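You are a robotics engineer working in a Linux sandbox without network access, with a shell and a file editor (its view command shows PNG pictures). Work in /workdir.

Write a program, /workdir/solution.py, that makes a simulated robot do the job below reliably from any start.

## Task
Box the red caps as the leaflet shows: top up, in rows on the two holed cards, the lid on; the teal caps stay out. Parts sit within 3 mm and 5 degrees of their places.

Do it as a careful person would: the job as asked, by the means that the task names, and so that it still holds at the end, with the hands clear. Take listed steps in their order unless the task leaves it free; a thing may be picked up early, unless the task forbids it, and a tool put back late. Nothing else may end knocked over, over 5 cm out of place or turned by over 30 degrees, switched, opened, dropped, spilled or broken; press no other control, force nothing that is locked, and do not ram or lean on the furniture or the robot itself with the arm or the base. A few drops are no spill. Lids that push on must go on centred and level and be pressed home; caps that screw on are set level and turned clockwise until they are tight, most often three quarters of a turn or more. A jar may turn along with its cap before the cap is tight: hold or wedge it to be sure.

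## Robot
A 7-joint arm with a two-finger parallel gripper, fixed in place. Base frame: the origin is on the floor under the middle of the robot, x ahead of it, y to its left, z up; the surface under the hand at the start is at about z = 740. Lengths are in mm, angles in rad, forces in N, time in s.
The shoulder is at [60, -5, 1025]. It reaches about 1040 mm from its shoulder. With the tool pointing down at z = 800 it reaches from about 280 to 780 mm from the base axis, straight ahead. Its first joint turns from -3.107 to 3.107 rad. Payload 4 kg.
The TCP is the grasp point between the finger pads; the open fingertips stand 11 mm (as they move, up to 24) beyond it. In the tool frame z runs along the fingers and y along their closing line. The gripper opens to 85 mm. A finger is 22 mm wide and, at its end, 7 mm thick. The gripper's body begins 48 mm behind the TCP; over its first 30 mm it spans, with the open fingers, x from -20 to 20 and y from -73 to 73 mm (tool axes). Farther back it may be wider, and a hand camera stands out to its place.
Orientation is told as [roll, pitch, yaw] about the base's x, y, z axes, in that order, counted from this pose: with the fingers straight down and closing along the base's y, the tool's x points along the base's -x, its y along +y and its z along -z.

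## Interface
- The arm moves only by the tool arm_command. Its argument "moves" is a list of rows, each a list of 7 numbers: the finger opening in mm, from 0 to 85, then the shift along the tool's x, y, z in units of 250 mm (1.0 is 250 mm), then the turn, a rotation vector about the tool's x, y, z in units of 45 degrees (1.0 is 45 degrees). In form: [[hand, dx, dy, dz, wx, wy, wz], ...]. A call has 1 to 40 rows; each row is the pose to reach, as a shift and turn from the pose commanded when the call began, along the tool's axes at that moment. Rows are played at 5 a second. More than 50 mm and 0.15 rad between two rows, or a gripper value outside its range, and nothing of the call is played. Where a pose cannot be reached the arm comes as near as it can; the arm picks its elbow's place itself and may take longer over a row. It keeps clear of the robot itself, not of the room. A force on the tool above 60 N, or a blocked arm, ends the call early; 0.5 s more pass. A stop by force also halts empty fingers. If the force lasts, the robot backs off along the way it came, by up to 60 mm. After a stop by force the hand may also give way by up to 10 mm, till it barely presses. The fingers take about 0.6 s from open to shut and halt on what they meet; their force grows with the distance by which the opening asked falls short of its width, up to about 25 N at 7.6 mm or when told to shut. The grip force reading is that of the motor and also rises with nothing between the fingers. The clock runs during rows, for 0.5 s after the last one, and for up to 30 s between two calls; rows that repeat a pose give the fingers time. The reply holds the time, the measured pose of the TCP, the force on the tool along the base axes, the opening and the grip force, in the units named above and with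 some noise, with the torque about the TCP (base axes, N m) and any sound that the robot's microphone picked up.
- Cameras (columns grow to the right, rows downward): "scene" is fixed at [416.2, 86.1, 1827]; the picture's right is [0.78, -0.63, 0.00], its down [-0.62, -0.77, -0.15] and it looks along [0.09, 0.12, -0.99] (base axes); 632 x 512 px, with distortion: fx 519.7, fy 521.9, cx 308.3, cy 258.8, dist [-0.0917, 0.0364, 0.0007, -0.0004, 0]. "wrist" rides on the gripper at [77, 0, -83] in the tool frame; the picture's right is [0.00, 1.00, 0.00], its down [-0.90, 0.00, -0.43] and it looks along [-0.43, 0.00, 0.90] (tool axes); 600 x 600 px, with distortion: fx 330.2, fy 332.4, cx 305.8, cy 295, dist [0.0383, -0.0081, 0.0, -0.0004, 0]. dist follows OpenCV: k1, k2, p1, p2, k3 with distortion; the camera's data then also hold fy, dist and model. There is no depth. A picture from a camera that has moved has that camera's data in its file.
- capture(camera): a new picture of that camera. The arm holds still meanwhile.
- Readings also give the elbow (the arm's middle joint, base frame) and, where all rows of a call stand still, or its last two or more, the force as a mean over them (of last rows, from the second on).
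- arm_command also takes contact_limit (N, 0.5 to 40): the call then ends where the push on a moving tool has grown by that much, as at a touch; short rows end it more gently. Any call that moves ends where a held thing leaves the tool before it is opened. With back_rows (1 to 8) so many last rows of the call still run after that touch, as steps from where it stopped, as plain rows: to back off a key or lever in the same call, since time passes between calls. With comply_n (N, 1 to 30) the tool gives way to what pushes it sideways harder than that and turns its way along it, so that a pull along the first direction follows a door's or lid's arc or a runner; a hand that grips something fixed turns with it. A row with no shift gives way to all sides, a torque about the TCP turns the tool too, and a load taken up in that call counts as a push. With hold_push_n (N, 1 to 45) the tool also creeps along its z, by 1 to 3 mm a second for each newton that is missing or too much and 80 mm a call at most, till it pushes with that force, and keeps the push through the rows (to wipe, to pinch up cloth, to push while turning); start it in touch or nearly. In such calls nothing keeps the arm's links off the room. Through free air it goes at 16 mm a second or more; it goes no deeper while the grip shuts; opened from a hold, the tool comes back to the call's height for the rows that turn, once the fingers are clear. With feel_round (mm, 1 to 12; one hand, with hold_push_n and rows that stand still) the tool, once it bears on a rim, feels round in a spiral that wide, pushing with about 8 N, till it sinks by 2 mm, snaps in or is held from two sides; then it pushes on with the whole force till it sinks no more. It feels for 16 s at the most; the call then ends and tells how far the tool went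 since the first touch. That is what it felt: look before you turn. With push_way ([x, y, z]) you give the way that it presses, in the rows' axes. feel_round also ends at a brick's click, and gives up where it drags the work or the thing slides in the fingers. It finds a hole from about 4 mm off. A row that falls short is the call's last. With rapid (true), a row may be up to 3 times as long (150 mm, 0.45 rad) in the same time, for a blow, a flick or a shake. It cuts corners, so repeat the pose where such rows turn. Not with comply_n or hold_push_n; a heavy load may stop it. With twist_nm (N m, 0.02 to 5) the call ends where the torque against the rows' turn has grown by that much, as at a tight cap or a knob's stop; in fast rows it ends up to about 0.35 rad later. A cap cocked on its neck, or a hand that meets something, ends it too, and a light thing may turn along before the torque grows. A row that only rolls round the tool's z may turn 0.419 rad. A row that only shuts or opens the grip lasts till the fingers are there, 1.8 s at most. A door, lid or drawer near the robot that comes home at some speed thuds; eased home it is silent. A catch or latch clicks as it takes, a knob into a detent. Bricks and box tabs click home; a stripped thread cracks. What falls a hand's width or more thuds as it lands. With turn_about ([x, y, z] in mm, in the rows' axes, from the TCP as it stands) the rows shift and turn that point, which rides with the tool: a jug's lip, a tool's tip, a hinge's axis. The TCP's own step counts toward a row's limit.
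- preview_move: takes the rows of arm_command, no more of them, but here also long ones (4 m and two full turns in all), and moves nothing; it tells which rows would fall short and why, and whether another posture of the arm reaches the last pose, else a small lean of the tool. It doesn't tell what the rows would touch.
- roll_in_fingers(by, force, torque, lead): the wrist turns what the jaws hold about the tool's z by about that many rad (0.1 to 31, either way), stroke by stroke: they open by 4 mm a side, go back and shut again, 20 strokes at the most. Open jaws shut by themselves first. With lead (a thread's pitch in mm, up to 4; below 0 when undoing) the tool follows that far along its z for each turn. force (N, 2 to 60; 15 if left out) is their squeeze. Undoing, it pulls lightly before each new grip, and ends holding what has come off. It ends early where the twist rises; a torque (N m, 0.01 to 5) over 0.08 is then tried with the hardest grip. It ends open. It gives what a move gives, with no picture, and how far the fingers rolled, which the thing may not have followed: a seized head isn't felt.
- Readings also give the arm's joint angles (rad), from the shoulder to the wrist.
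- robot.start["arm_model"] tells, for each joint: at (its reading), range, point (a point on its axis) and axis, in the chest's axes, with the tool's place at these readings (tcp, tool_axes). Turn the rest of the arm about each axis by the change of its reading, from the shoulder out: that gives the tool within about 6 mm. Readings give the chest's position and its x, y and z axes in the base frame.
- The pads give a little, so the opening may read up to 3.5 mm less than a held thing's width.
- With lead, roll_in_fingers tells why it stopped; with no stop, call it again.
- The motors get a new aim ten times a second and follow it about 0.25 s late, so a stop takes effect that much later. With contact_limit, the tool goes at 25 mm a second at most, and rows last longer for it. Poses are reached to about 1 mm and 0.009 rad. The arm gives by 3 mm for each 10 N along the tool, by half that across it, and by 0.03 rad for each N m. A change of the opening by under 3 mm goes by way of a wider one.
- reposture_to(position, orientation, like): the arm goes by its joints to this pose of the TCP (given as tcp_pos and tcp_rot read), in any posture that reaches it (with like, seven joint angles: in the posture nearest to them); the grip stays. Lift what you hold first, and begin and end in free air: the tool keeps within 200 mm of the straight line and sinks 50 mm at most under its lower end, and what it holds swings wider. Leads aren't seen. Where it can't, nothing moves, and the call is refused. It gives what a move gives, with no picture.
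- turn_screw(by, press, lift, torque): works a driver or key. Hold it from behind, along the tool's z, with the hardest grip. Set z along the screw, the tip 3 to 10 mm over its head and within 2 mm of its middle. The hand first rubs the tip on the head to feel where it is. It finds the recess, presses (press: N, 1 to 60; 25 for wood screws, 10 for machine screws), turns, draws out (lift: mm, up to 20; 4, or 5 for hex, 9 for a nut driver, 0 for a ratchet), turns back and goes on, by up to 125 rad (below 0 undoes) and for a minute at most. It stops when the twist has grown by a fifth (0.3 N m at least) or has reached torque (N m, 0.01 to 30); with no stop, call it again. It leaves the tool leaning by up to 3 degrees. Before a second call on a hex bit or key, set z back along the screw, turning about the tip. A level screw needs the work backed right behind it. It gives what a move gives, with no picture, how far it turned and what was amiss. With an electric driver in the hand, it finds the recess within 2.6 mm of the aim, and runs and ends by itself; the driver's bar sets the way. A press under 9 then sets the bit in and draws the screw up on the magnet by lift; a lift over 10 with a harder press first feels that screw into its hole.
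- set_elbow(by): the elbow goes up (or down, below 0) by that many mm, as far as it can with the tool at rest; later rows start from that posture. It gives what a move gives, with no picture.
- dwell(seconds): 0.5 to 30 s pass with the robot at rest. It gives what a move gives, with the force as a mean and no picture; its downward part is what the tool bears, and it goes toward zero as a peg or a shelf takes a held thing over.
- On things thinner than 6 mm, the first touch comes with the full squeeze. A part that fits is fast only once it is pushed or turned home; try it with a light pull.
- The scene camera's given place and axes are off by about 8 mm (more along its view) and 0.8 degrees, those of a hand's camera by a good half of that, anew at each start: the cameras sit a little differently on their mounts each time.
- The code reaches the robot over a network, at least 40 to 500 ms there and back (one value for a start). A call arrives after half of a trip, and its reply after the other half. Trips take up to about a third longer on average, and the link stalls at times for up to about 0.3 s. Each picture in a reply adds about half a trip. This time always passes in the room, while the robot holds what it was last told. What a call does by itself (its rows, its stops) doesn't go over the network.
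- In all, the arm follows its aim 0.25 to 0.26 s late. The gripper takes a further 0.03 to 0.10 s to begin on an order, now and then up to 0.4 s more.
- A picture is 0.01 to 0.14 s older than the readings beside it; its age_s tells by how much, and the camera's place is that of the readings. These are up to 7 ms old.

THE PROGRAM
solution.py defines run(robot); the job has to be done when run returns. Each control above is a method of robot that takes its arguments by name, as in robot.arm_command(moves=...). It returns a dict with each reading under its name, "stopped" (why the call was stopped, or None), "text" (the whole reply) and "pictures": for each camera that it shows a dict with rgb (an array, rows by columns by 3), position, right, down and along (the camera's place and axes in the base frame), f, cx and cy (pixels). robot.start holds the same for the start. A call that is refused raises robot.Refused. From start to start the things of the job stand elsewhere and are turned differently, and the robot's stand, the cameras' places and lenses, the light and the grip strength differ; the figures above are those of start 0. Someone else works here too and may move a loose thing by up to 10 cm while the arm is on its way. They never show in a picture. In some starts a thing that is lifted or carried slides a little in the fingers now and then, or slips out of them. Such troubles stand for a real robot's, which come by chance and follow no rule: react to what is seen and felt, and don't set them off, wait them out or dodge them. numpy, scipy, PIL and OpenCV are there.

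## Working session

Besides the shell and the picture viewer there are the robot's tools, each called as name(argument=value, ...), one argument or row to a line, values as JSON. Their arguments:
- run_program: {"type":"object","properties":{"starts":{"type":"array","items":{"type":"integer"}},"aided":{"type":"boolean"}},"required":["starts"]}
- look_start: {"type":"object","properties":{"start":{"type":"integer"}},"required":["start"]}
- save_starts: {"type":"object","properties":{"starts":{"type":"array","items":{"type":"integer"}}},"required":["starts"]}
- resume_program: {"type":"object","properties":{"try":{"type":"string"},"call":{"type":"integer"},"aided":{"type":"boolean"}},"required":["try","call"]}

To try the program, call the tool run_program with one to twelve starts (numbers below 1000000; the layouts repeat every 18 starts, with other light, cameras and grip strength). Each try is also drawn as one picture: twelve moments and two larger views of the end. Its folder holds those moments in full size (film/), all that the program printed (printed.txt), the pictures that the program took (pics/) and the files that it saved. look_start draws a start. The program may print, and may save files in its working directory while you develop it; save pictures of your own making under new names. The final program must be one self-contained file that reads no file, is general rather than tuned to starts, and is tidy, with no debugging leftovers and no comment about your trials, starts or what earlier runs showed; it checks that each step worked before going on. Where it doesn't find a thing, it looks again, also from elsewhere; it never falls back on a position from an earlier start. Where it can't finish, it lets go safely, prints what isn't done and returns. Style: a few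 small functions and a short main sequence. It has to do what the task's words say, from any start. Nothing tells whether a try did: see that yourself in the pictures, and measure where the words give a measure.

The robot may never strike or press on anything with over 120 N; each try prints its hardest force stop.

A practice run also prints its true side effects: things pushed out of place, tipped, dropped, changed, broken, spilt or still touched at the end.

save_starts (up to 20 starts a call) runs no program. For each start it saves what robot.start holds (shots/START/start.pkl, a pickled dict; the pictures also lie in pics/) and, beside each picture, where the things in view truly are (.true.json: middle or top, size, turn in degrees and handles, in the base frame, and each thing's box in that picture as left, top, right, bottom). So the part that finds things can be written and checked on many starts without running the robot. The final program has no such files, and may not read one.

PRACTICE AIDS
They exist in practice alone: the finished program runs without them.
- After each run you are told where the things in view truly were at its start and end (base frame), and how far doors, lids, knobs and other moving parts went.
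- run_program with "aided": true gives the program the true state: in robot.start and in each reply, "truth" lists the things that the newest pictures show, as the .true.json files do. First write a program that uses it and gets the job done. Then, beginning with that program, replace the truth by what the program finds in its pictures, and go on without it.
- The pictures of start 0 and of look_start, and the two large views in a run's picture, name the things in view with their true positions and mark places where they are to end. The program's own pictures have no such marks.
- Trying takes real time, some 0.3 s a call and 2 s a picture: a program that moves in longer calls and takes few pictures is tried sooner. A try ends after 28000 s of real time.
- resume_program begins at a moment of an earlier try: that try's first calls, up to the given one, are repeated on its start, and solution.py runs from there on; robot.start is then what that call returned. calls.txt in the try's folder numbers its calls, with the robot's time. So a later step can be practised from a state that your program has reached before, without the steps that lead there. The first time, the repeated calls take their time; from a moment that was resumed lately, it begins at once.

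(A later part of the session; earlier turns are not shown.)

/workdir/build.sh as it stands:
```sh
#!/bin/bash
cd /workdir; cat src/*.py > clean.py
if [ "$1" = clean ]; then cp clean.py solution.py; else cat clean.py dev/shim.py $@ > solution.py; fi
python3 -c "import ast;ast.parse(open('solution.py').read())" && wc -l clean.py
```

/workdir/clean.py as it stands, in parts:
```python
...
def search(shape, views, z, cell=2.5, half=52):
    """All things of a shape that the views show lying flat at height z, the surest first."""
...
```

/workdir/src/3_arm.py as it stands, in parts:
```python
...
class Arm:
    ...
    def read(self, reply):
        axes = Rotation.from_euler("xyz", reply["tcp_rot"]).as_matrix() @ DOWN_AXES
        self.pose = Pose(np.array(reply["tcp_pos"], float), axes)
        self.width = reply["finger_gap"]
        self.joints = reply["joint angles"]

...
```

```bash
cd /workdir; grep -B14 -A8 "\[327 684s\] relocate_carton" runs/018_start13/dbg.txt | cut -c1-170; python3 - <<'EOF'
import re,glob,numpy as np
cat={}
for d in sorted(glob.glob('runs/01[78]_*')):
    L=open(d+'/dbg.txt').read().split('\n')
    for i,l in enumerate(L):
        m=re.search(r'measure_grip (card|lid) ag (\S+)',l)
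        if m:
            cat.setdefault('grip '+m[1],[]).append(float(m[2]))
            mm=re.search(r'refit (\w+) (\w+) ag (\S+)',L[i+1])
            if mm: cat.setdefault(f'carry {m[1]}: {mm[1]}',[]).append(float(mm[3]))
for k,v in cat.items(): print(k,len(v),np.sort(v))
EOF
```

```text
[303 632s]   STOP stopped in row 14: the force on the tool changed by as much as was ask [786.5, 509.1, 772.0] F [-0.9, 0.0, 0.3] gap 0.0
[306 643s] draw way [-54.9 -43.4   0. ] lean 38 from [786.1 508.9 772.1] to [731.4 466.7 815.8]
[306 643s] draw_nearer card mid [738.9 536.  743.4] tilt 0 axis -114 yaw 88
[310 649s]   pic 48 [728.9 535.9 827.5] q [ 1.   1.3  0.6  0.5  0.1  0.9 -1.1]
[310 649s] refit card True ag 0.99 [739.9 537.3 740.5] r[-0.  -0.  87.5] true [740.0, 537.0, 752.0] -93.0 tilt 0
[312 654s]   settle 1.0 1 [-0.7 -1.  -1. ][0 5 4] > [0.  0.1 0.3][-6  0 -4]
[314 658s] close_on True card at [739.9 537.3 740.5] err [ 0.4 -0.5 -1. ] w 4.0 head -2 lean 44
[317 664s]   pic 49 [495.7 262.4 841.2] q [ 1.5  0.8  0.9  2.2  0.2 -0.1 -1.1]
[317 664s] measure_grip card ag 0.96 [-16.3   0.1  30.5] r[-136.1    0.2  -89.9]
[317 664s] refit carton False ag 0.57 [580.9 260.9 739.6] r[  0.    0.  -91.4] true [581.0, 261.0, 767.0] -91.0 tilt 0
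[321 673s]   pic 50 [ 610.1  169.6 1040.1] q [ 0.   0.8 -0.8  0.9  0.5  1.6  1.3]
[324 678s]   pic 51 [ 495.   218.5 1038.6] q [ 0.1  0.5 -0.5  1.3  0.2  1.4 -0.2]
[327 684s]   pic 52 [ 523.9  338.5 1039.3] q [ 0.5  0.7 -0.2  0.9  0.1  1.6 -1.6]
[327 684s] refit carton True ag 1.00 [580.8 261.  739.7] r[  0.    0.  -91.4] true [581.0, 261.0, 767.0] -91.0 tilt 0
[327 684s] relocate_carton True carton mid [580.8 261.  766.7] tilt 0 axis -114 yaw -91 true [581.0, 261.0, 767.0] -91.0 tilt 0
[330 697s]   REPOSTURE from [ 0.9  0.3 -0.   2.1  1.3  0.6 -1.9]
[334 704s]   settle 0.6 1 [0.8 1.  0.3][ 0 -5  1] > [-0.2 -0.1  0.6][ 0 -5  1]
[336 708s]   settle 0.6 1 [-0.7 -0.6 -0.1][ 0 -5  1] > [ 0.2 -0.   0.3][2 2 2]
[337 710s]   STOP stopped in row 7: the force on the tool changed by as much as was aske [572.0, 261.6, 801.0] F [1.2, -0.6, 0.6] gap 4.0
[337 710s] set_down True err [ 0.6  0.2 -0.1] card
[343 722s]   pic 53 [580.3 251.6 876.9] q [ 0.   1.  -0.9  1.2  0.8  1.3  0.6]
[343 722s] refit carton True ag 1.00 [581.  261.  739.6] r[  0.    0.  -91.3] true [581.0, 261.0, 767.0] -91.0 tilt 0
[343 722s] refit card True ag 0.97 [581.6 261.4 767.7] r[-0.  -0.1 88.7] true [582.0, 261.0, 779.0] -91.0 tilt 0
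grip card 28 [0.77 0.82 0.82 0.84 0.84 0.85 0.85 0.85 0.86 0.86 0.86 0.87 0.88 0.89
 0.92 0.93 0.93 0.94 0.95 0.95 0.96 0.96 0.96 0.97 0.97 0.97 0.97 0.98]
carry card: carton 28 [0.   0.57 0.81 0.83 0.95 0.96 0.97 0.97 0.97 0.98 0.98 0.98 1.   1.
 1.   1.   1.   1.   1.   1.   1.   1.   1.   1.   1.   1.   1.   1.  ]
grip lid 12 [0.83 0.84 0.85 0.85 0.86 0.87 0.87 0.88 0.9  0.9  0.9  0.94]
carry lid: carton 12 [0.97 0.98 1.   1.   1.   1.   1.   1.   1.   1.   1.   1.  ]
```

```bash
cd /workdir; ./build.sh clean; diff old/final_v1.py solution.py | grep '^>' | cut -c3-; awk 'length>120{print FILENAME": "FNR" too long"}' solution.py; python3 - <<'EOF'
import ast,builtins,re
s=open('solution.py').read(); t=ast.parse(s)
defs={n.name for n in ast.walk(t) if isinstance(n,(ast.FunctionDef,ast.ClassDef))}|{n.id for n in ast.walk(t) if isinstance(n,ast.Name) and isinstance(n.ctx,ast.Store)}|{a.arg for n in ast.walk(t) if isinstance(n,ast.arguments) for a in n.args+([n.vararg] if n.vararg else [])+([n.kwarg] if n.kwarg else [])+n.kwonlyargs}|{(a.asname or a.name) for n in ast.walk(t) if isinstance(n,(ast.Import,ast.ImportFrom)) for a in n.names}|{n.name for n in ast.walk(t) if isinstance(n,ast.ExceptHandler) and n.name}
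used={n.id for n in ast.walk(t) if isinstance(n,ast.Name) and isinstance(n.ctx,ast.Load)}|{n.attr for n in ast.walk(t) if isinstance(n,ast.Attribute)}
names={n.id for n in ast.walk(t) if isinstance(n,ast.Name) and isinstance(n.ctx,ast.Load)}
print('undefined',names-defs-set(dir(builtins)),'unused',defs-used)
print(re.findall(r'open\(|pickle|truth|start \d',s))
EOF
```

```text
1373 clean.py
class CartonMoved(Trouble):
    """The carton has been found in another place."""
Edges = namedtuple("Edges", "points slopes misses found good on_loop")
        return Edges(points, points, np.zeros(0), *np.zeros((3, 0), bool))
    slopes, misses = np.einsum("nkj,nj->nk", jacobian, normal), steps[best] + peak
    allowed = np.maximum(1, 0.5 * np.linalg.norm(slopes, axis=1)) if thing.shape is CARTON else 1
    return Edges(points, slopes, misses, found, found & (np.abs(misses) < allowed), channel == LIGHT)
    """The share of the thing's edges in view that lie where its pose puts them.

    Its loops must agree by themselves too, and so must the carton's ends and its sides.
    """
    if not views:
    edges = Edges(*map(np.concatenate, zip(*(match_edges(view, thing, 2) for view in views))))
    groups = [edges.good]
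    if thing.shape.loops:
        groups.append(edges.good[edges.on_loop])
    if thing.shape is CARTON:
        x, y = (np.abs(thing.pose.inverse().points(edges.points)[:, :2]) - OPENING).T
        groups += [edges.good[x > y], edges.good[x <= y]]
    return min(group.mean() if len(group) >= 12 else 0.0 for group in groups)
    """The grasp on the fin of a card or the lid that leans no more than the reach needs, or None."""
    return None


def resting_hand(thing):
    """The pose in which the shut fingers rest on the near side of a card or the lid, or None."""
    a, b, top = thing.shape.body.max(0) - [11, 11, 0]
    sides = thing.pose.points([(a, 0, top), (-a, 0, top), (0, b, top), (0, -b, top)])
    spot = min(sides, key=lambda spot: apart(spot, SHOULDER))
    for lean in np.radians(np.arange(0, 62, 2)):
        axes = hand_axes(bearing(spot - SHOULDER), lean)
        hand = Pose(spot - axes @ [-11, 0, fingertip(0)], axes)
        if reachable(hand, 710):
            return hand
    return None
def draw(bench, hand, way):
    """Lets the shut fingers come down on a thing at this pose and draws it along the table."""
    arm = bench.arm
    arm.grip(0)
    bench.travel(hand.shifted(45 * UP))
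    if not arm.feel(-53 * UP, force=2, step=4):
        arm.move(arm.aim.shifted(way), step=2, hold_push_n=3, push_way=(-UP @ hand.R).tolist())
        arm.aim = arm.pose
    arm.move(arm.aim.shifted(45 * UP), step=15)


def draw_nearer(bench, thing):
    """Draws a card or the lid into the hand's reach, by the shortest way that is clear."""
    hand, others = resting_hand(thing), bench.things(but=thing)
    inward = unit((SHOULDER - thing.pose.p) * [1, 1, 0])
    ways = [length * turn(side * UP) @ inward for length in range(20, 160, 10) for side in (0, 0.35, -0.35, 0.7, -0.7)]
    ways = [way for way in ways if fin_grasp(Thing(thing.shape, thing.pose.shifted(way - 25 * inward)))]
    if not (hand and ways):
        raise Trouble(f"the {thing.shape.name} is out of reach")
    points = np.vstack([hand_points(0), hand.inverse().points(along_loop(thing.body()[-4:], 6.0)[0])])
    rooms = [min(room_for(hand.shifted(t * way), points, others) for t in (0.25, 0.5, 0.75, 1)) for way in ways]
    way = ways[np.argmin(np.linalg.norm(ways, axis=1) - 12 * np.array(rooms))]
    draw(bench, hand, way)
    thing.pose = thing.pose.shifted(way)


    if not fin_grasp(thing):
        draw_nearer(bench, thing)
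    hand = fin_grasp(thing)
    if not (hand and close_on(bench, thing, hand, thing.pose.R[:, 2], (1, 7))):
    """Draws a cap away from what hems it in."""
    middle = cap.middle()
    draw(bench, max(hands, key=lambda hand: (bench.allows(hand), room_for(hand, hand_points(0), walls))), way)
def measure_carton(bench, view):
    """Measures the carton in a close picture, and in doubt from farther off."""
    if measure(bench, bench.carton, [view], least=0.6):
        return
    hand, before = bench.arm.aim, bench.carton.body()
    if not relocate_carton(bench, views_of(bench, rim_of(bench.carton), 330, -0.55, ((1.4, 0), (0, 0), (-1.4, 0)))):
        raise Trouble("the carton is not where it was")
    if np.abs(bench.carton.body() - before).max() > 5:
        raise CartonMoved("the carton has been moved")
    bench.travel(hand)
    """A picture of the whole carton between the wide open fingers, with the carton measured in it."""
    view = bench.look_from(hand)
    measure_carton(bench, view)
    return view
    bench.held.pose, bench.grip = seen.pose, view.hand.inverse() @ seen.pose
        back = turn(heading_of(hand.R) * UP)[:, 0] * (36 + 60 * hand.R[2, 0])       # so that the far wall shows
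        view = bench.look_from(hand.shifted((RIM + 15 - height) * UP - back))
        measure_grip(bench, view)
        measure_carton(bench, view)
    view = bench.look_from(Pose(place, hand_axes(heading)))
    measure_carton(bench, view)
        if isinstance(trouble, CartonMoved):
            return
undefined set() unused {'__init__', '_', '__matmul__'}
[]
```

run_program(
  starts=[54,55,56,57,58,59,60,61,62,63,64,65],
)

```text
start 54: the program ran to its end; ended at 907 s after 580 calls; force stops 0; side effects: none; picture: runs/019_start54/film.png
truly, at the start (base frame, mm): cap carton middle [578.0, 199.0, 767.0], turned -88.0 degrees; holed card middle [753.0, 420.0, 752.0], turned -90.0 degrees; drained cap middle [406.0, 285.0, 750.0], turned -3.0 degrees; drained cap middle [454.0, 145.0, 750.0], turned -42.0 degrees; drained cap middle [643.0, 440.0, 754.0], turned -115.0 degrees; drained cap middle [377.0, 349.0, 750.0], turned -172.0 degrees; drained cap middle [377.0, 475.0, 750.0], turned -73.0 degrees; drained cap middle [636.0, 561.0, 750.0], turned -30.0 degrees; drained cap middle [519.0, 506.0, 750.0], turned 137.0 degrees; drained cap middle [874.0, 419.0, 750.0], turned -174.0 degrees; holed card middle [747.0, 0.0, 752.0], turned -91.0 degrees; drained cap middle [617.0, -101.0, 754.0], turned 48.0 degrees; drained cap middle [375.0, -50.0, 750.0], turned -12.0 degrees; drained cap middle [453.0, -1.0, 750.0], turned -119.0 degrees; drained cap middle [379.0, 112.0, 750.0], turned 16.0 degrees; drained cap middle [411.0, -160.0, 750.0], turned 179.0 degrees
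truly, at the end (base frame, mm): carton lid middle [577.0, 199.0, 798.0], turned -88.0 degrees; drained cap middle [574.0, 342.0, 754.0], turned 110.0 degrees; drained cap middle [522.0, -35.0, 754.0], turned -50.0 degrees; draining tray middle [575.0, -35.0, 746.0], turned -90.0 degrees; draining tray middle [575.0, 395.0, 746.0], turned -90.0 degrees; cap packing leaflet middle [942.0, 132.0, 873.0], turned -90.0 degrees
Done: both cards and all 16 red caps are in the carton, and the lid is on.

start 55: the program ran to its end; ended at 817 s after 504 calls; force stops 0; side effects: none; picture: runs/019_start55/film.png
truly, at the start (base frame, mm): cap carton middle [621.0, 63.0, 767.0], turned 94.0 degrees; holed card middle [800.0, 268.0, 752.0], turned -94.0 degrees; drained cap middle [561.0, 265.0, 754.0], turned -91.0 degrees; drained cap middle [734.0, 467.0, 750.0], turned 39.0 degrees; drained cap middle [476.0, -2.0, 750.0], turned -33.0 degrees; drained cap middle [402.0, 113.0, 750.0], turned 133.0 degrees; drained cap middle [408.0, 221.0, 750.0], turned 49.0 degrees; drained cap middle [679.0, 298.0, 754.0], turned -121.0 degrees; drained cap middle [612.0, 483.0, 750.0], turned -39.0 degrees; drained cap middle [347.0, 237.0, 750.0], turned 42.0 degrees; holed card middle [798.0, -121.0, 752.0], turned -90.0 degrees; drained cap middle [477.0, 136.0, 750.0], turned -40.0 degrees; drained cap middle [516.0, -224.0, 750.0], turned -159.0 degrees; drained cap middle [363.0, -103.0, 750.0], turned 69.0 degrees; drained cap middle [639.0, -280.0, 750.0], turned -47.0 degrees; drained cap middle [455.0, -216.0, 750.0], turned 166.0 degrees
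truly, at the end (base frame, mm): cap carton middle [622.0, 63.0, 767.0], turned 94.0 degrees; carton lid middle [622.0, 64.0, 798.0], turned -86.0 degrees; drained cap middle [572.0, -135.0, 754.0], turned -50.0 degrees; draining tray middle [625.0, -135.0, 746.0], turned -90.0 degrees; draining tray middle [625.0, 295.0, 746.0], turned -90.0 degrees; cap packing leaflet middle [982.0, 86.0, 873.0], turned -90.0 degrees
Done: both cards and all 16 red caps are in the carton, and the lid is on.

start 56: the program ran to its end; ended at 859 s after 536 calls; force stops 0; side effects: none; picture: runs/019_start56/film.png
truly, at the start (base frame, mm): cap carton middle [555.0, 179.0, 767.0], turned -91.0 degrees; holed card middle [760.0, 400.0, 752.0], turned -90.0 degrees; drained cap middle [398.0, 399.0, 750.0], turned -10.0 degrees; drained cap middle [475.0, 459.0, 750.0], turned 162.0 degrees; drained cap middle [538.0, 519.0, 750.0], turned -34.0 degrees; drained cap middle [563.0, 424.0, 754.0], turned -110.0 degrees; drained cap middle [439.0, 169.0, 750.0], turned -158.0 degrees; drained cap middle [409.0, 345.0, 750.0], turned 3.0 degrees; drained cap middle [637.0, 389.0, 754.0], turned -171.0 degrees; drained cap middle [634.0, 339.0, 754.0], turned -131.0 degrees; holed card middle [757.0, -35.0, 752.0], turned -88.0 degrees; drained cap middle [430.0, 56.0, 750.0], turned 60.0 degrees; drained cap middle [354.0, 41.0, 750.0], turned 57.0 degrees; drained cap middle [431.0, -138.0, 750.0], turned -154.0 degrees; drained cap middle [642.0, -99.0, 754.0], turned 1.0 degrees; drained cap middle [445.0, -65.0, 750.0], turned 2.0 degrees
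truly, at the end (base frame, mm): cap carton middle [553.0, 180.0, 767.0], turned -90.0 degrees; carton lid middle [553.0, 180.0, 798.0], turned -90.0 degrees; drained cap middle [526.0, -31.0, 754.0], turned -49.0 degrees; draining tray middle [579.0, -30.0, 746.0], turned -89.0 degrees; draining tray middle [583.0, 392.0, 746.0], turned -91.0 degrees; cap packing leaflet middle [934.0, 180.0, 873.0], turned -90.0 degrees
Done: both cards and all 16 red caps are in the carton, and the lid is on.

start 57: the program ran to its end; ended at 868 s after 497 calls; force stops 0; side effects: none; picture: runs/019_start57/film.png
truly, at the start (base frame, mm): cap carton middle [622.0, 60.0, 767.0], turned -92.0 degrees; holed card middle [812.0, 289.0, 752.0], turned -89.0 degrees; drained cap middle [749.0, 440.0, 750.0], turned 96.0 degrees; drained cap middle [606.0, 309.0, 754.0], turned -29.0 degrees; drained cap middle [573.0, 245.0, 754.0], turned -10.0 degrees; drained cap middle [444.0, 237.0, 750.0], turned 149.0 degrees; drained cap middle [501.0, 289.0, 750.0], turned 59.0 degrees; drained cap middle [677.0, 304.0, 754.0], turned -99.0 degrees; drained cap middle [465.0, 140.0, 750.0], turned -104.0 degrees; drained cap middle [489.0, 359.0, 750.0], turned 89.0 degrees; holed card middle [801.0, -109.0, 752.0], turned -83.0 degrees; drained cap middle [422.0, -91.0, 750.0], turned 0.0 degrees; drained cap middle [459.0, -15.0, 750.0], turned 52.0 degrees; drained cap middle [460.0, 89.0, 750.0], turned 91.0 degrees; drained cap middle [671.0, -283.0, 750.0], turned 93.0 degrees; drained cap middle [664.0, -202.0, 754.0], turned -57.0 degrees
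truly, at the end (base frame, mm): cap carton middle [622.0, 59.0, 767.0], turned -92.0 degrees; carton lid middle [623.0, 60.0, 798.0], turned -92.0 degrees; drained cap middle [572.0, -135.0, 754.0], turned -50.0 degrees; draining tray middle [625.0, -135.0, 746.0], turned -90.0 degrees; drained cap middle [624.0, 242.0, 754.0], turned 110.0 degrees; draining tray middle [625.0, 295.0, 746.0], turned -90.0 degrees; cap packing leaflet middle [990.0, 96.0, 873.0], turned -91.0 degrees
Trouble: the card is not where it was.
Done: both cards and all 16 red caps are in the carton, and the lid is on.

start 58: the program ran to its end; ended at 900 s after 481 calls; force stops 0; side effects: none; picture: runs/019_start58/film.png
truly, at the start (base frame, mm): cap carton middle [567.0, 263.0, 767.0], turned -93.0 degrees; holed card middle [780.0, 528.0, 752.0], turned -73.0 degrees; drained cap middle [378.0, 511.0, 750.0], turned -174.0 degrees; drained cap middle [489.0, 638.0, 750.0], turned -88.0 degrees; drained cap middle [415.0, 586.0, 750.0], turned -42.0 degrees; drained cap middle [581.0, 644.0, 750.0], turned -64.0 degrees; drained cap middle [379.0, 339.0, 750.0], turned 158.0 degrees; drained cap middle [442.0, 307.0, 750.0], turned -50.0 degrees; drained cap middle [549.0, 497.0, 754.0], turned 127.0 degrees; drained cap middle [554.0, 556.0, 754.0], turned -85.0 degrees; holed card middle [757.0, 83.0, 752.0], turned -92.0 degrees; drained cap middle [459.0, 208.0, 750.0], turned -143.0 degrees; drained cap middle [582.0, 90.0, 754.0], turned -141.0 degrees; drained cap middle [388.0, -42.0, 750.0], turned -173.0 degrees; drained cap middle [629.0, -91.0, 750.0], turned -155.0 degrees; drained cap middle [643.0, 78.0, 754.0], turned -54.0 degrees
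truly, at the end (base frame, mm): cap carton middle [567.0, 264.0, 767.0], turned -92.0 degrees; carton lid middle [566.0, 263.0, 798.0], turned -92.0 degrees; drained cap middle [522.0, 65.0, 754.0], turned -50.0 degrees; draining tray middle [575.0, 65.0, 746.0], turned -90.0 degrees; drained cap middle [574.0, 442.0, 754.0], turned 110.0 degrees; draining tray middle [575.0, 495.0, 746.0], turned -90.0 degrees; cap packing leaflet middle [938.0, 198.0, 873.0], turned -89.0 degrees
Done: both cards and all 16 red caps are in the carton, and the lid is on.

start 59: the program ran to its end; ended at 966 s after 589 calls; force stops 0; side effects: none; picture: runs/019_start59/film.png
truly, at the start (base frame, mm): cap carton middle [557.0, 106.0, 767.0], turned -91.0 degrees; holed card middle [752.0, 339.0, 752.0], turned -85.0 degrees; drained cap middle [628.0, 310.0, 754.0], turned 110.0 degrees; drained cap middle [582.0, 463.0, 750.0], turned 7.0 degrees; drained cap middle [581.0, 374.0, 754.0], turned -132.0 degrees; drained cap middle [510.0, 401.0, 754.0], turned 18.0 degrees; drained cap middle [365.0, 283.0, 750.0], turned 139.0 degrees; drained cap middle [665.0, 515.0, 750.0], turned -9.0 degrees; drained cap middle [412.0, 457.0, 750.0], turned 107.0 degrees; drained cap middle [377.0, 366.0, 750.0], turned 87.0 degrees; holed card middle [777.0, -204.0, 752.0], turned 180.0 degrees; drained cap middle [590.0, -231.0, 750.0], turned 150.0 degrees; drained cap middle [428.0, -130.0, 750.0], turned -147.0 degrees; drained cap middle [401.0, 200.0, 750.0], turned -164.0 degrees; drained cap middle [780.0, -53.0, 750.0], turned -11.0 degrees; drained cap middle [636.0, -38.0, 754.0], turned -82.0 degrees
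truly, at the end (base frame, mm): cap carton middle [558.0, 107.0, 767.0], turned -89.0 degrees; carton lid middle [558.0, 108.0, 798.0], turned -89.0 degrees; drained cap middle [522.0, -85.0, 754.0], turned -50.0 degrees; draining tray middle [575.0, -85.0, 746.0], turned -90.0 degrees; drained cap middle [574.0, 292.0, 754.0], turned 110.0 degrees; draining tray middle [575.0, 345.0, 746.0], turned -90.0 degrees; cap packing leaflet middle [934.0, 130.0, 873.0], turned -90.0 degrees
Trouble: the lid is not where it was.
Done: both cards and all 16 red caps are in the carton, and the lid is on.

start 60: the program ran to its end; ended at 909 s after 513 calls; force stops 0; side effects: none; picture: runs/019_start60/film.png
truly, at the start (base frame, mm): cap carton middle [574.0, 120.0, 767.0], turned -95.0 degrees; holed card middle [748.0, 338.0, 752.0], turned -88.0 degrees; drained cap middle [372.0, 378.0, 750.0], turned -41.0 degrees; drained cap middle [588.0, 403.0, 754.0], turned -24.0 degrees; drained cap middle [523.0, 276.0, 754.0], turned -166.0 degrees; drained cap middle [766.0, 466.0, 750.0], turned -52.0 degrees; drained cap middle [577.0, 347.0, 754.0], turned 70.0 degrees; drained cap middle [365.0, 293.0, 750.0], turned -59.0 degrees; drained cap middle [701.0, 465.0, 750.0], turned 170.0 degrees; drained cap middle [422.0, 470.0, 750.0], turned 1.0 degrees; holed card middle [757.0, -85.0, 752.0], turned -88.0 degrees; drained cap middle [430.0, 270.0, 750.0], turned 26.0 degrees; drained cap middle [695.0, -219.0, 750.0], turned -92.0 degrees; drained cap middle [462.0, -223.0, 750.0], turned 46.0 degrees; drained cap middle [431.0, -136.0, 750.0], turned 41.0 degrees; drained cap middle [433.0, 195.0, 750.0], turned -44.0 degrees
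truly, at the end (base frame, mm): cap carton middle [578.0, 119.0, 767.0], turned -94.0 degrees; carton lid middle [578.0, 119.0, 798.0], turned -94.0 degrees; drained cap middle [522.0, -85.0, 754.0], turned -50.0 degrees; draining tray middle [575.0, -85.0, 746.0], turned -90.0 degrees; drained cap middle [574.0, 292.0, 754.0], turned 110.0 degrees; draining tray middle [575.0, 345.0, 746.0], turned -90.0 degrees; cap packing leaflet middle [934.0, 130.0, 873.0], turned -90.0 degrees
Done: both cards and all 16 red caps are in the carton, and the lid is on.

start 61: the program ran to its end; ended at 898 s after 534 calls; force stops 0; side effects: none; picture: runs/019_start61/film.png
truly, at the start (base frame, mm): cap carton middle [573.0, 190.0, 767.0], turned -93.0 degrees; holed card middle [756.0, 390.0, 752.0], turned -91.0 degrees; drained cap middle [471.0, 332.0, 750.0], turned 75.0 degrees; drained cap middle [563.0, 561.0, 750.0], turned -29.0 degrees; drained cap middle [367.0, 284.0, 750.0], turned -99.0 degrees; drained cap middle [567.0, 409.0, 754.0], turned 59.0 degrees; drained cap middle [641.0, 438.0, 754.0], turned 127.0 degrees; drained cap middle [683.0, 526.0, 750.0], turned 4.0 degrees; drained cap middle [619.0, 505.0, 750.0], turned 14.0 degrees; drained cap middle [656.0, 362.0, 754.0], turned 167.0 degrees; holed card middle [747.0, -59.0, 752.0], turned -96.0 degrees; drained cap middle [425.0, 320.0, 750.0], turned 120.0 degrees; drained cap middle [657.0, -212.0, 750.0], turned 165.0 degrees; drained cap middle [578.0, -172.0, 750.0], turned 12.0 degrees; drained cap middle [356.0, 38.0, 750.0], turned 168.0 degrees; drained cap middle [428.0, 94.0, 750.0], turned -70.0 degrees
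truly, at the end (base frame, mm): cap carton middle [575.0, 190.0, 767.0], turned -94.0 degrees; carton lid middle [574.0, 189.0, 798.0], turned -94.0 degrees; drained cap middle [584.0, 336.0, 754.0], turned 109.0 degrees; drained cap middle [522.0, -35.0, 754.0], turned -50.0 degrees; draining tray middle [575.0, -35.0, 746.0], turned -90.0 degrees; draining tray middle [586.0, 389.0, 746.0], turned -91.0 degrees; cap packing leaflet middle [934.0, 180.0, 873.0], turned -90.0 degrees
Done: both cards and all 16 red caps are in the carton, and the lid is on.

start 62: the program ran to its end; ended at 954 s after 525 calls; force stops 0; side effects: none; picture: runs/019_start62/film.png
truly, at the start (base frame, mm): cap carton middle [566.0, -108.0, 767.0], turned -91.0 degrees; holed card middle [766.0, 102.0, 752.0], turned -91.0 degrees; drained cap middle [536.0, 133.0, 754.0], turned -90.0 degrees; drained cap middle [652.0, 134.0, 754.0], turned -79.0 degrees; drained cap middle [781.0, 225.0, 750.0], turned 45.0 degrees; drained cap middle [383.0, 81.0, 750.0], turned -12.0 degrees; drained cap middle [357.0, 18.0, 750.0], turned 22.0 degrees; drained cap middle [453.0, 187.0, 750.0], turned 16.0 degrees; drained cap middle [653.0, 65.0, 754.0], turned 176.0 degrees; drained cap middle [328.0, -79.0, 750.0], turned -143.0 degrees; holed card middle [756.0, -310.0, 752.0], turned -88.0 degrees; drained cap middle [383.0, -145.0, 750.0], turned -41.0 degrees; drained cap middle [462.0, -475.0, 750.0], turned 178.0 degrees; drained cap middle [664.0, -468.0, 750.0], turned -90.0 degrees; drained cap middle [635.0, -311.0, 754.0], turned -71.0 degrees; drained cap middle [562.0, -461.0, 750.0], turned -109.0 degrees
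truly, at the end (base frame, mm): cap carton middle [567.0, -108.0, 767.0], turned -92.0 degrees; carton lid middle [568.0, -108.0, 798.0], turned -92.0 degrees; drained cap middle [585.0, 29.0, 754.0], turned 110.0 degrees; draining tray middle [586.0, 82.0, 746.0], turned -90.0 degrees; drained cap middle [529.0, -319.0, 754.0], turned -53.0 degrees; draining tray middle [582.0, -321.0, 746.0], turned -93.0 degrees; cap packing leaflet middle [943.0, -125.0, 873.0], turned -90.0 degrees
Done: both cards and all 16 red caps are in the carton, and the lid is on.

start 63: the program ran to its end; ended at 1055 s after 569 calls; force stops 0; side effects: none; picture: runs/019_start63/film.png
truly, at the start (base frame, mm): cap carton middle [575.0, 87.0, 767.0], turned -90.0 degrees; holed card middle [749.0, 292.0, 752.0], turned -88.0 degrees; drained cap middle [620.0, 306.0, 754.0], turned -171.0 degrees; drained cap middle [537.0, 294.0, 754.0], turned -20.0 degrees; drained cap middle [377.0, 286.0, 750.0], turned -67.0 degrees; drained cap middle [740.0, 425.0, 750.0], turned 169.0 degrees; drained cap middle [485.0, 407.0, 750.0], turned 116.0 degrees; drained cap middle [351.0, 138.0, 750.0], turned 133.0 degrees; drained cap middle [512.0, 472.0, 750.0], turned 19.0 degrees; drained cap middle [612.0, 359.0, 754.0], turned 75.0 degrees; holed card middle [757.0, -135.0, 752.0], turned -88.0 degrees; drained cap middle [365.0, -22.0, 750.0], turned 10.0 degrees; drained cap middle [410.0, -205.0, 750.0], turned 25.0 degrees; drained cap middle [638.0, -312.0, 750.0], turned -88.0 degrees; drained cap middle [645.0, -148.0, 754.0], turned -105.0 degrees; drained cap middle [474.0, -259.0, 750.0], turned 153.0 degrees
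truly, at the end (base frame, mm): cap carton middle [559.0, 112.0, 767.0], turned -90.0 degrees; carton lid middle [560.0, 113.0, 798.0], turned -90.0 degrees; drained cap middle [574.0, 242.0, 754.0], turned 110.0 degrees; drained cap middle [527.0, -133.0, 754.0], turned -48.0 degrees; draining tray middle [575.0, 295.0, 746.0], turned -90.0 degrees; draining tray middle [580.0, -132.0, 746.0], turned -88.0 degrees; cap packing leaflet middle [938.0, 95.0, 873.0], turned -89.0 degrees
Trouble: the carton has been moved.
Done: both cards and all 16 red caps are in the carton, and the lid is on.

start 64: the program ran to its end; ended at 1041 s after 551 calls; force stops 0; side effects: none; picture: runs/019_start64/film.png
truly, at the start (base frame, mm): cap carton middle [552.0, 252.0, 767.0], turned 6.0 degrees; holed card middle [753.0, 454.0, 752.0], turned -100.0 degrees; drained cap middle [628.0, 583.0, 750.0], turned -145.0 degrees; drained cap middle [355.0, 425.0, 750.0], turned -156.0 degrees; drained cap middle [391.0, 488.0, 750.0], turned -177.0 degrees; drained cap middle [574.0, 448.0, 754.0], turned -14.0 degrees; drained cap middle [761.0, 583.0, 750.0], turned 93.0 degrees; drained cap middle [441.0, 573.0, 750.0], turned -107.0 degrees; drained cap middle [644.0, 418.0, 754.0], turned -30.0 degrees; drained cap middle [335.0, 360.0, 750.0], turned -100.0 degrees; holed card middle [742.0, -9.0, 752.0], turned -88.0 degrees; drained cap middle [606.0, -128.0, 750.0], turned 36.0 degrees; drained cap middle [639.0, 126.0, 750.0], turned 31.0 degrees; drained cap middle [389.0, 312.0, 750.0], turned -145.0 degrees; drained cap middle [514.0, 71.0, 754.0], turned -101.0 degrees; drained cap middle [392.0, 220.0, 750.0], turned -135.0 degrees
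truly, at the end (base frame, mm): cap carton middle [553.0, 250.0, 767.0], turned 5.0 degrees; carton lid middle [554.0, 250.0, 798.0], turned 5.0 degrees; drained cap middle [574.0, 392.0, 754.0], turned 110.0 degrees; draining tray middle [575.0, 445.0, 746.0], turned -90.0 degrees; drained cap middle [522.0, 15.0, 754.0], turned -50.0 degrees; draining tray middle [575.0, 15.0, 746.0], turned -90.0 degrees; cap packing leaflet middle [941.0, 227.0, 873.0], turned -89.0 degrees
Done: both cards and all 16 red caps are in the carton, and the lid is on.

start 65: the program ran to its end; ended at 841 s after 506 calls; force stops 0; side effects: none; picture: runs/019_start65/film.png
truly, at the start (base frame, mm): cap carton middle [571.0, 177.0, 767.0], turned -81.0 degrees; holed card middle [754.0, 392.0, 752.0], turned -90.0 degrees; drained cap middle [524.0, 446.0, 754.0], turned -90.0 degrees; drained cap middle [715.0, 557.0, 750.0], turned -104.0 degrees; drained cap middle [429.0, 140.0, 750.0], turned 71.0 degrees; drained cap middle [406.0, 544.0, 750.0], turned -27.0 degrees; drained cap middle [441.0, 421.0, 750.0], turned -144.0 degrees; drained cap middle [638.0, 442.0, 754.0], turned -16.0 degrees; drained cap middle [647.0, 534.0, 750.0], turned 169.0 degrees; drained cap middle [584.0, 424.0, 754.0], turned -169.0 degrees; holed card middle [757.0, -35.0, 752.0], turned -88.0 degrees; drained cap middle [454.0, 222.0, 750.0], turned 137.0 degrees; drained cap middle [406.0, 58.0, 750.0], turned 33.0 degrees; drained cap middle [576.0, 16.0, 754.0], turned 30.0 degrees; drained cap middle [386.0, -14.0, 750.0], turned 77.0 degrees; drained cap middle [544.0, -185.0, 750.0], turned -123.0 degrees
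truly, at the end (base frame, mm): cap carton middle [573.0, 177.0, 767.0], turned -80.0 degrees; carton lid middle [574.0, 177.0, 798.0], turned -80.0 degrees; drained cap middle [522.0, -35.0, 754.0], turned -50.0 degrees; drained cap middle [574.0, 342.0, 754.0], turned 110.0 degrees; draining tray middle [575.0, -35.0, 746.0], turned -90.0 degrees; draining tray middle [575.0, 395.0, 746.0], turned -90.0 degrees; cap packing leaflet middle [934.0, 180.0, 873.0], turned -90.0 degrees
Done: both cards and all 16 red caps are in the carton, and the lid is on.
```

```bash
cd /workdir && ls && wc -l solution.py && timeout 560 python3 dev/verify.py 19 54 55 56 57 58 59 60 61 62 63 64 65
```

```text
build.sh
clean.py
dev
old
pics
runs
shots
solution.py
src
start0
v
1373 solution.py
(19, 54) layer1 305_wrist.png agree 0.93 max 1.8 mean 0.9  layer2 600_wrist.png agree 0.87 max 0.9 mean 0.7
(19, 55) layer1 267_wrist.png agree 0.94 max 1.3 mean 0.7  layer2 520_wrist.png agree 0.85 max 1.2 mean 0.8
(19, 56) layer1 295_wrist.png agree 0.93 max 1.1 mean 0.7  layer2 558_wrist.png agree 0.84 max 1.1 mean 0.6
(19, 57) layer1 300_wrist.png agree 0.92 max 1.1 mean 0.8  layer2 520_wrist.png agree 0.86 max 0.8 mean 0.5
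(19, 58) layer1 261_wrist.png agree 0.92 max 1.5 mean 1.1  layer2 506_wrist.png agree 0.76 max 1.5 mean 0.7
(19, 59) layer1 309_wrist.png agree 0.92 max 1.8 mean 1.1  layer2 612_wrist.png agree 0.84 max 1.1 mean 0.6
(19, 60) layer1 277_wrist.png agree 0.92 max 1.5 mean 0.9  layer2 534_wrist.png agree 0.84 max 1.2 mean 0.6
(19, 61) layer1 286_wrist.png agree 0.94 max 1.3 mean 0.9  layer2 554_wrist.png agree 0.87 max 1.2 mean 0.6
(19, 62) layer1 291_wrist.png agree 0.89 max 1.2 mean 0.8  layer2 551_wrist.png agree 0.82 max 1.1 mean 0.6
(19, 63) layer1 310_wrist.png agree 0.89 max 1.4 mean 0.8  layer2 594_wrist.png agree 0.84 max 0.9 mean 0.6
(19, 64) layer1 296_wrist.png agree 0.93 max 1.7 mean 0.9  layer2 575_wrist.png agree 0.83 max 1.2 mean 0.8
(19, 65) layer1 267_wrist.png agree 0.91 max 1.1 mean 0.8  layer2 533_wrist.png agree 0.79 max 1.1 mean 0.4
```

View /workdir/dev/v19_L1.png

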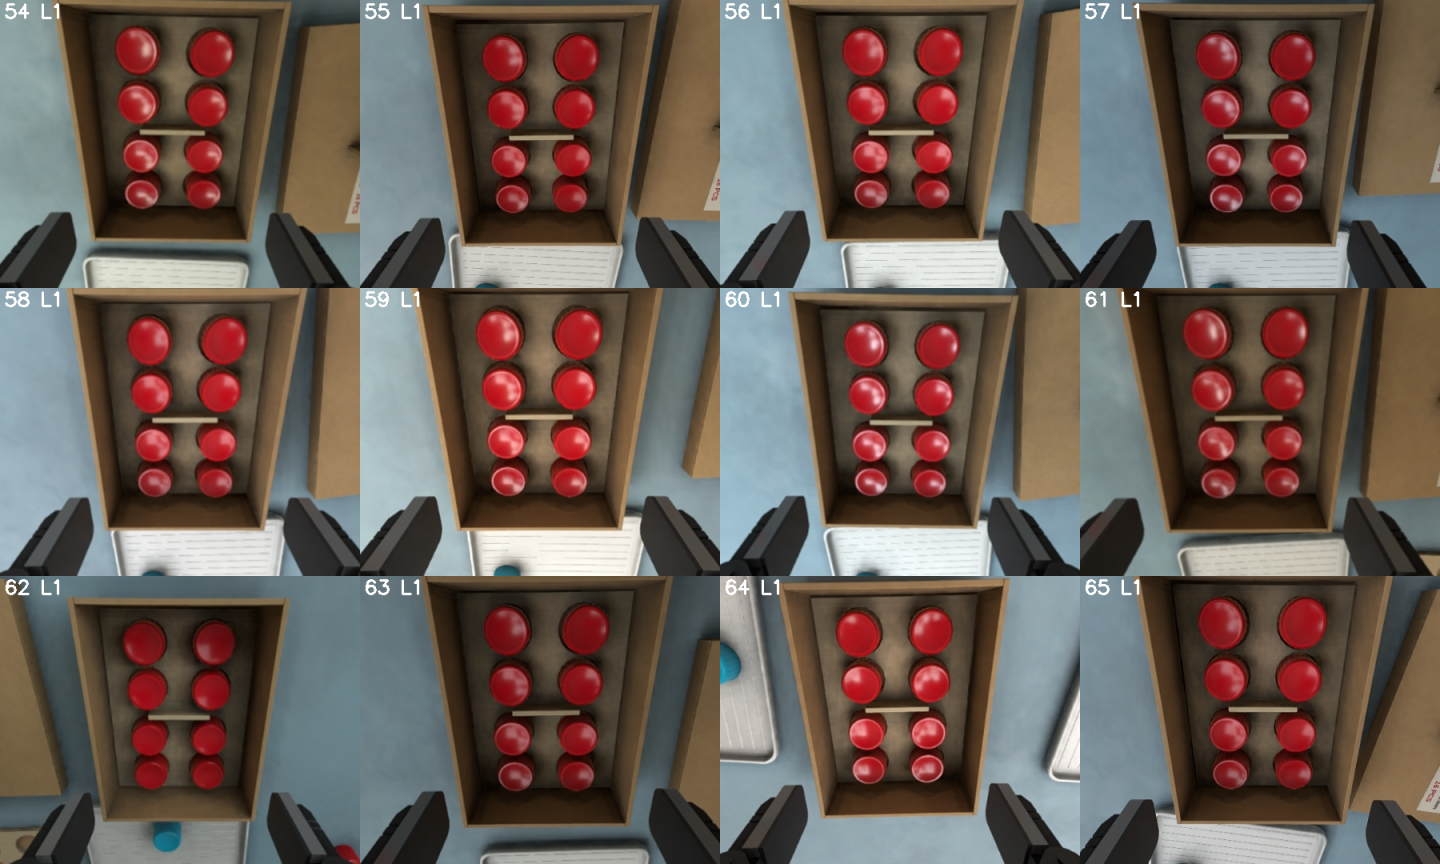

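View /workdir/dev/v19_L2.png

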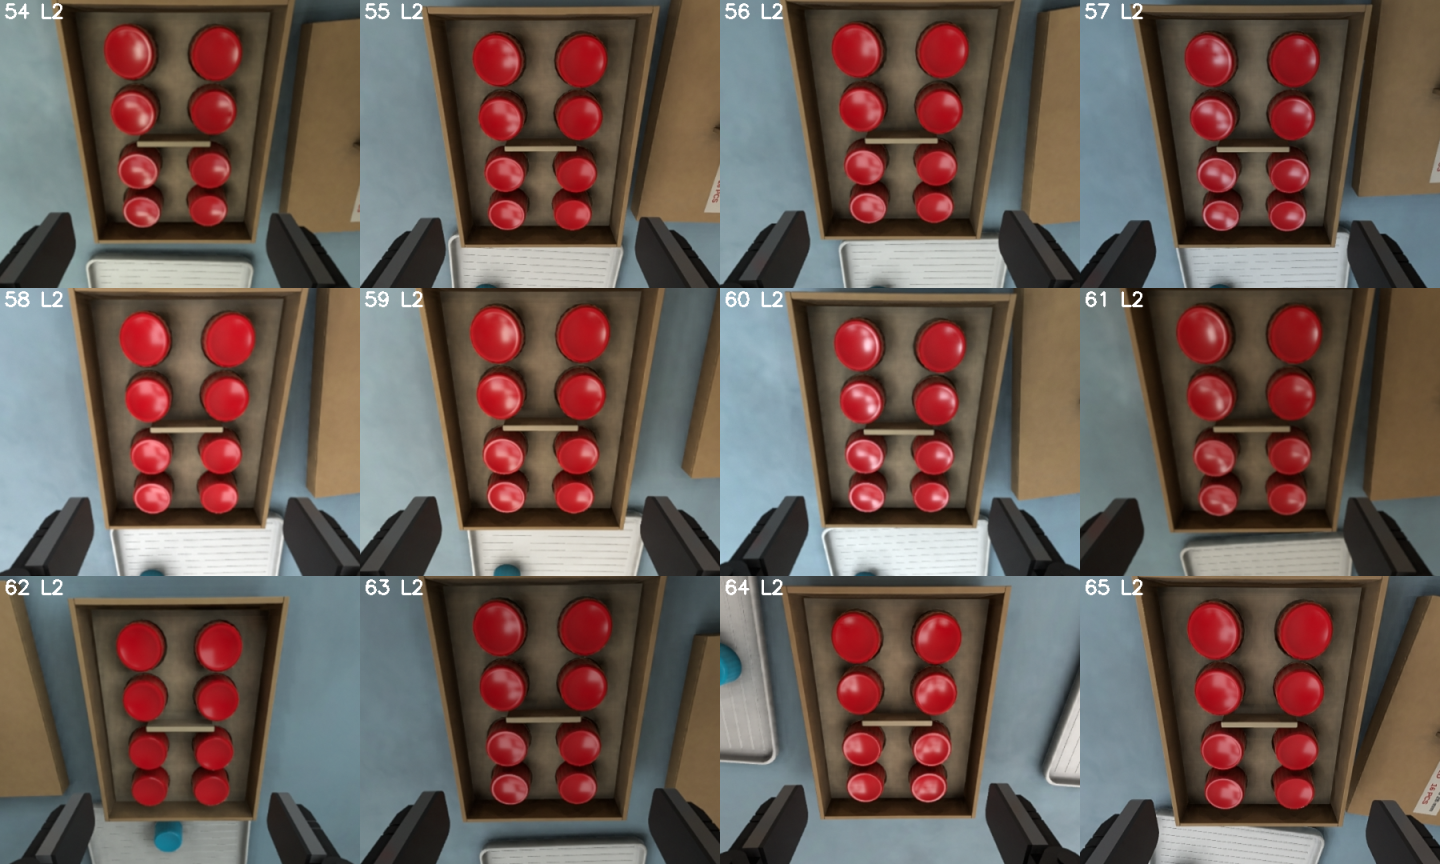

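```bash
cd /workdir && ls runs | tail -20 && ls runs/019* | head -30
```

```text
017_start49
017_start8
018_start10
018_start13
018_start15
018_start17
018_start22
018_start5
019_start54
019_start55
019_start56
019_start57
019_start58
019_start59
019_start60
019_start61
019_start62
019_start63
019_start64
019_start65
runs/019_start54:
calls.txt
film
film.png
pics
printed.txt
solution.py

runs/019_start55:
calls.txt
film
film.png
pics
printed.txt
solution.py

runs/019_start56:
calls.txt
film
film.png
pics
printed.txt
solution.py

runs/019_start57:
calls.txt
film
film.png
pics
printed.txt
```

```bash
cd /workdir && for s in 57 59 63; do echo == $s; cat runs/019_start$s/printed.txt; done; cmp solution.py runs/019_start54/solution.py && echo same
```

```text
== 57
Trouble: the card is not where it was.
Done: both cards and all 16 red caps are in the carton, and the lid is on.
== 59
Trouble: the lid is not where it was.
Done: both cards and all 16 red caps are in the carton, and the lid is on.
== 63
Trouble: the carton has been moved.
Done: both cards and all 16 red caps are in the carton, and the lid is on.
same
```

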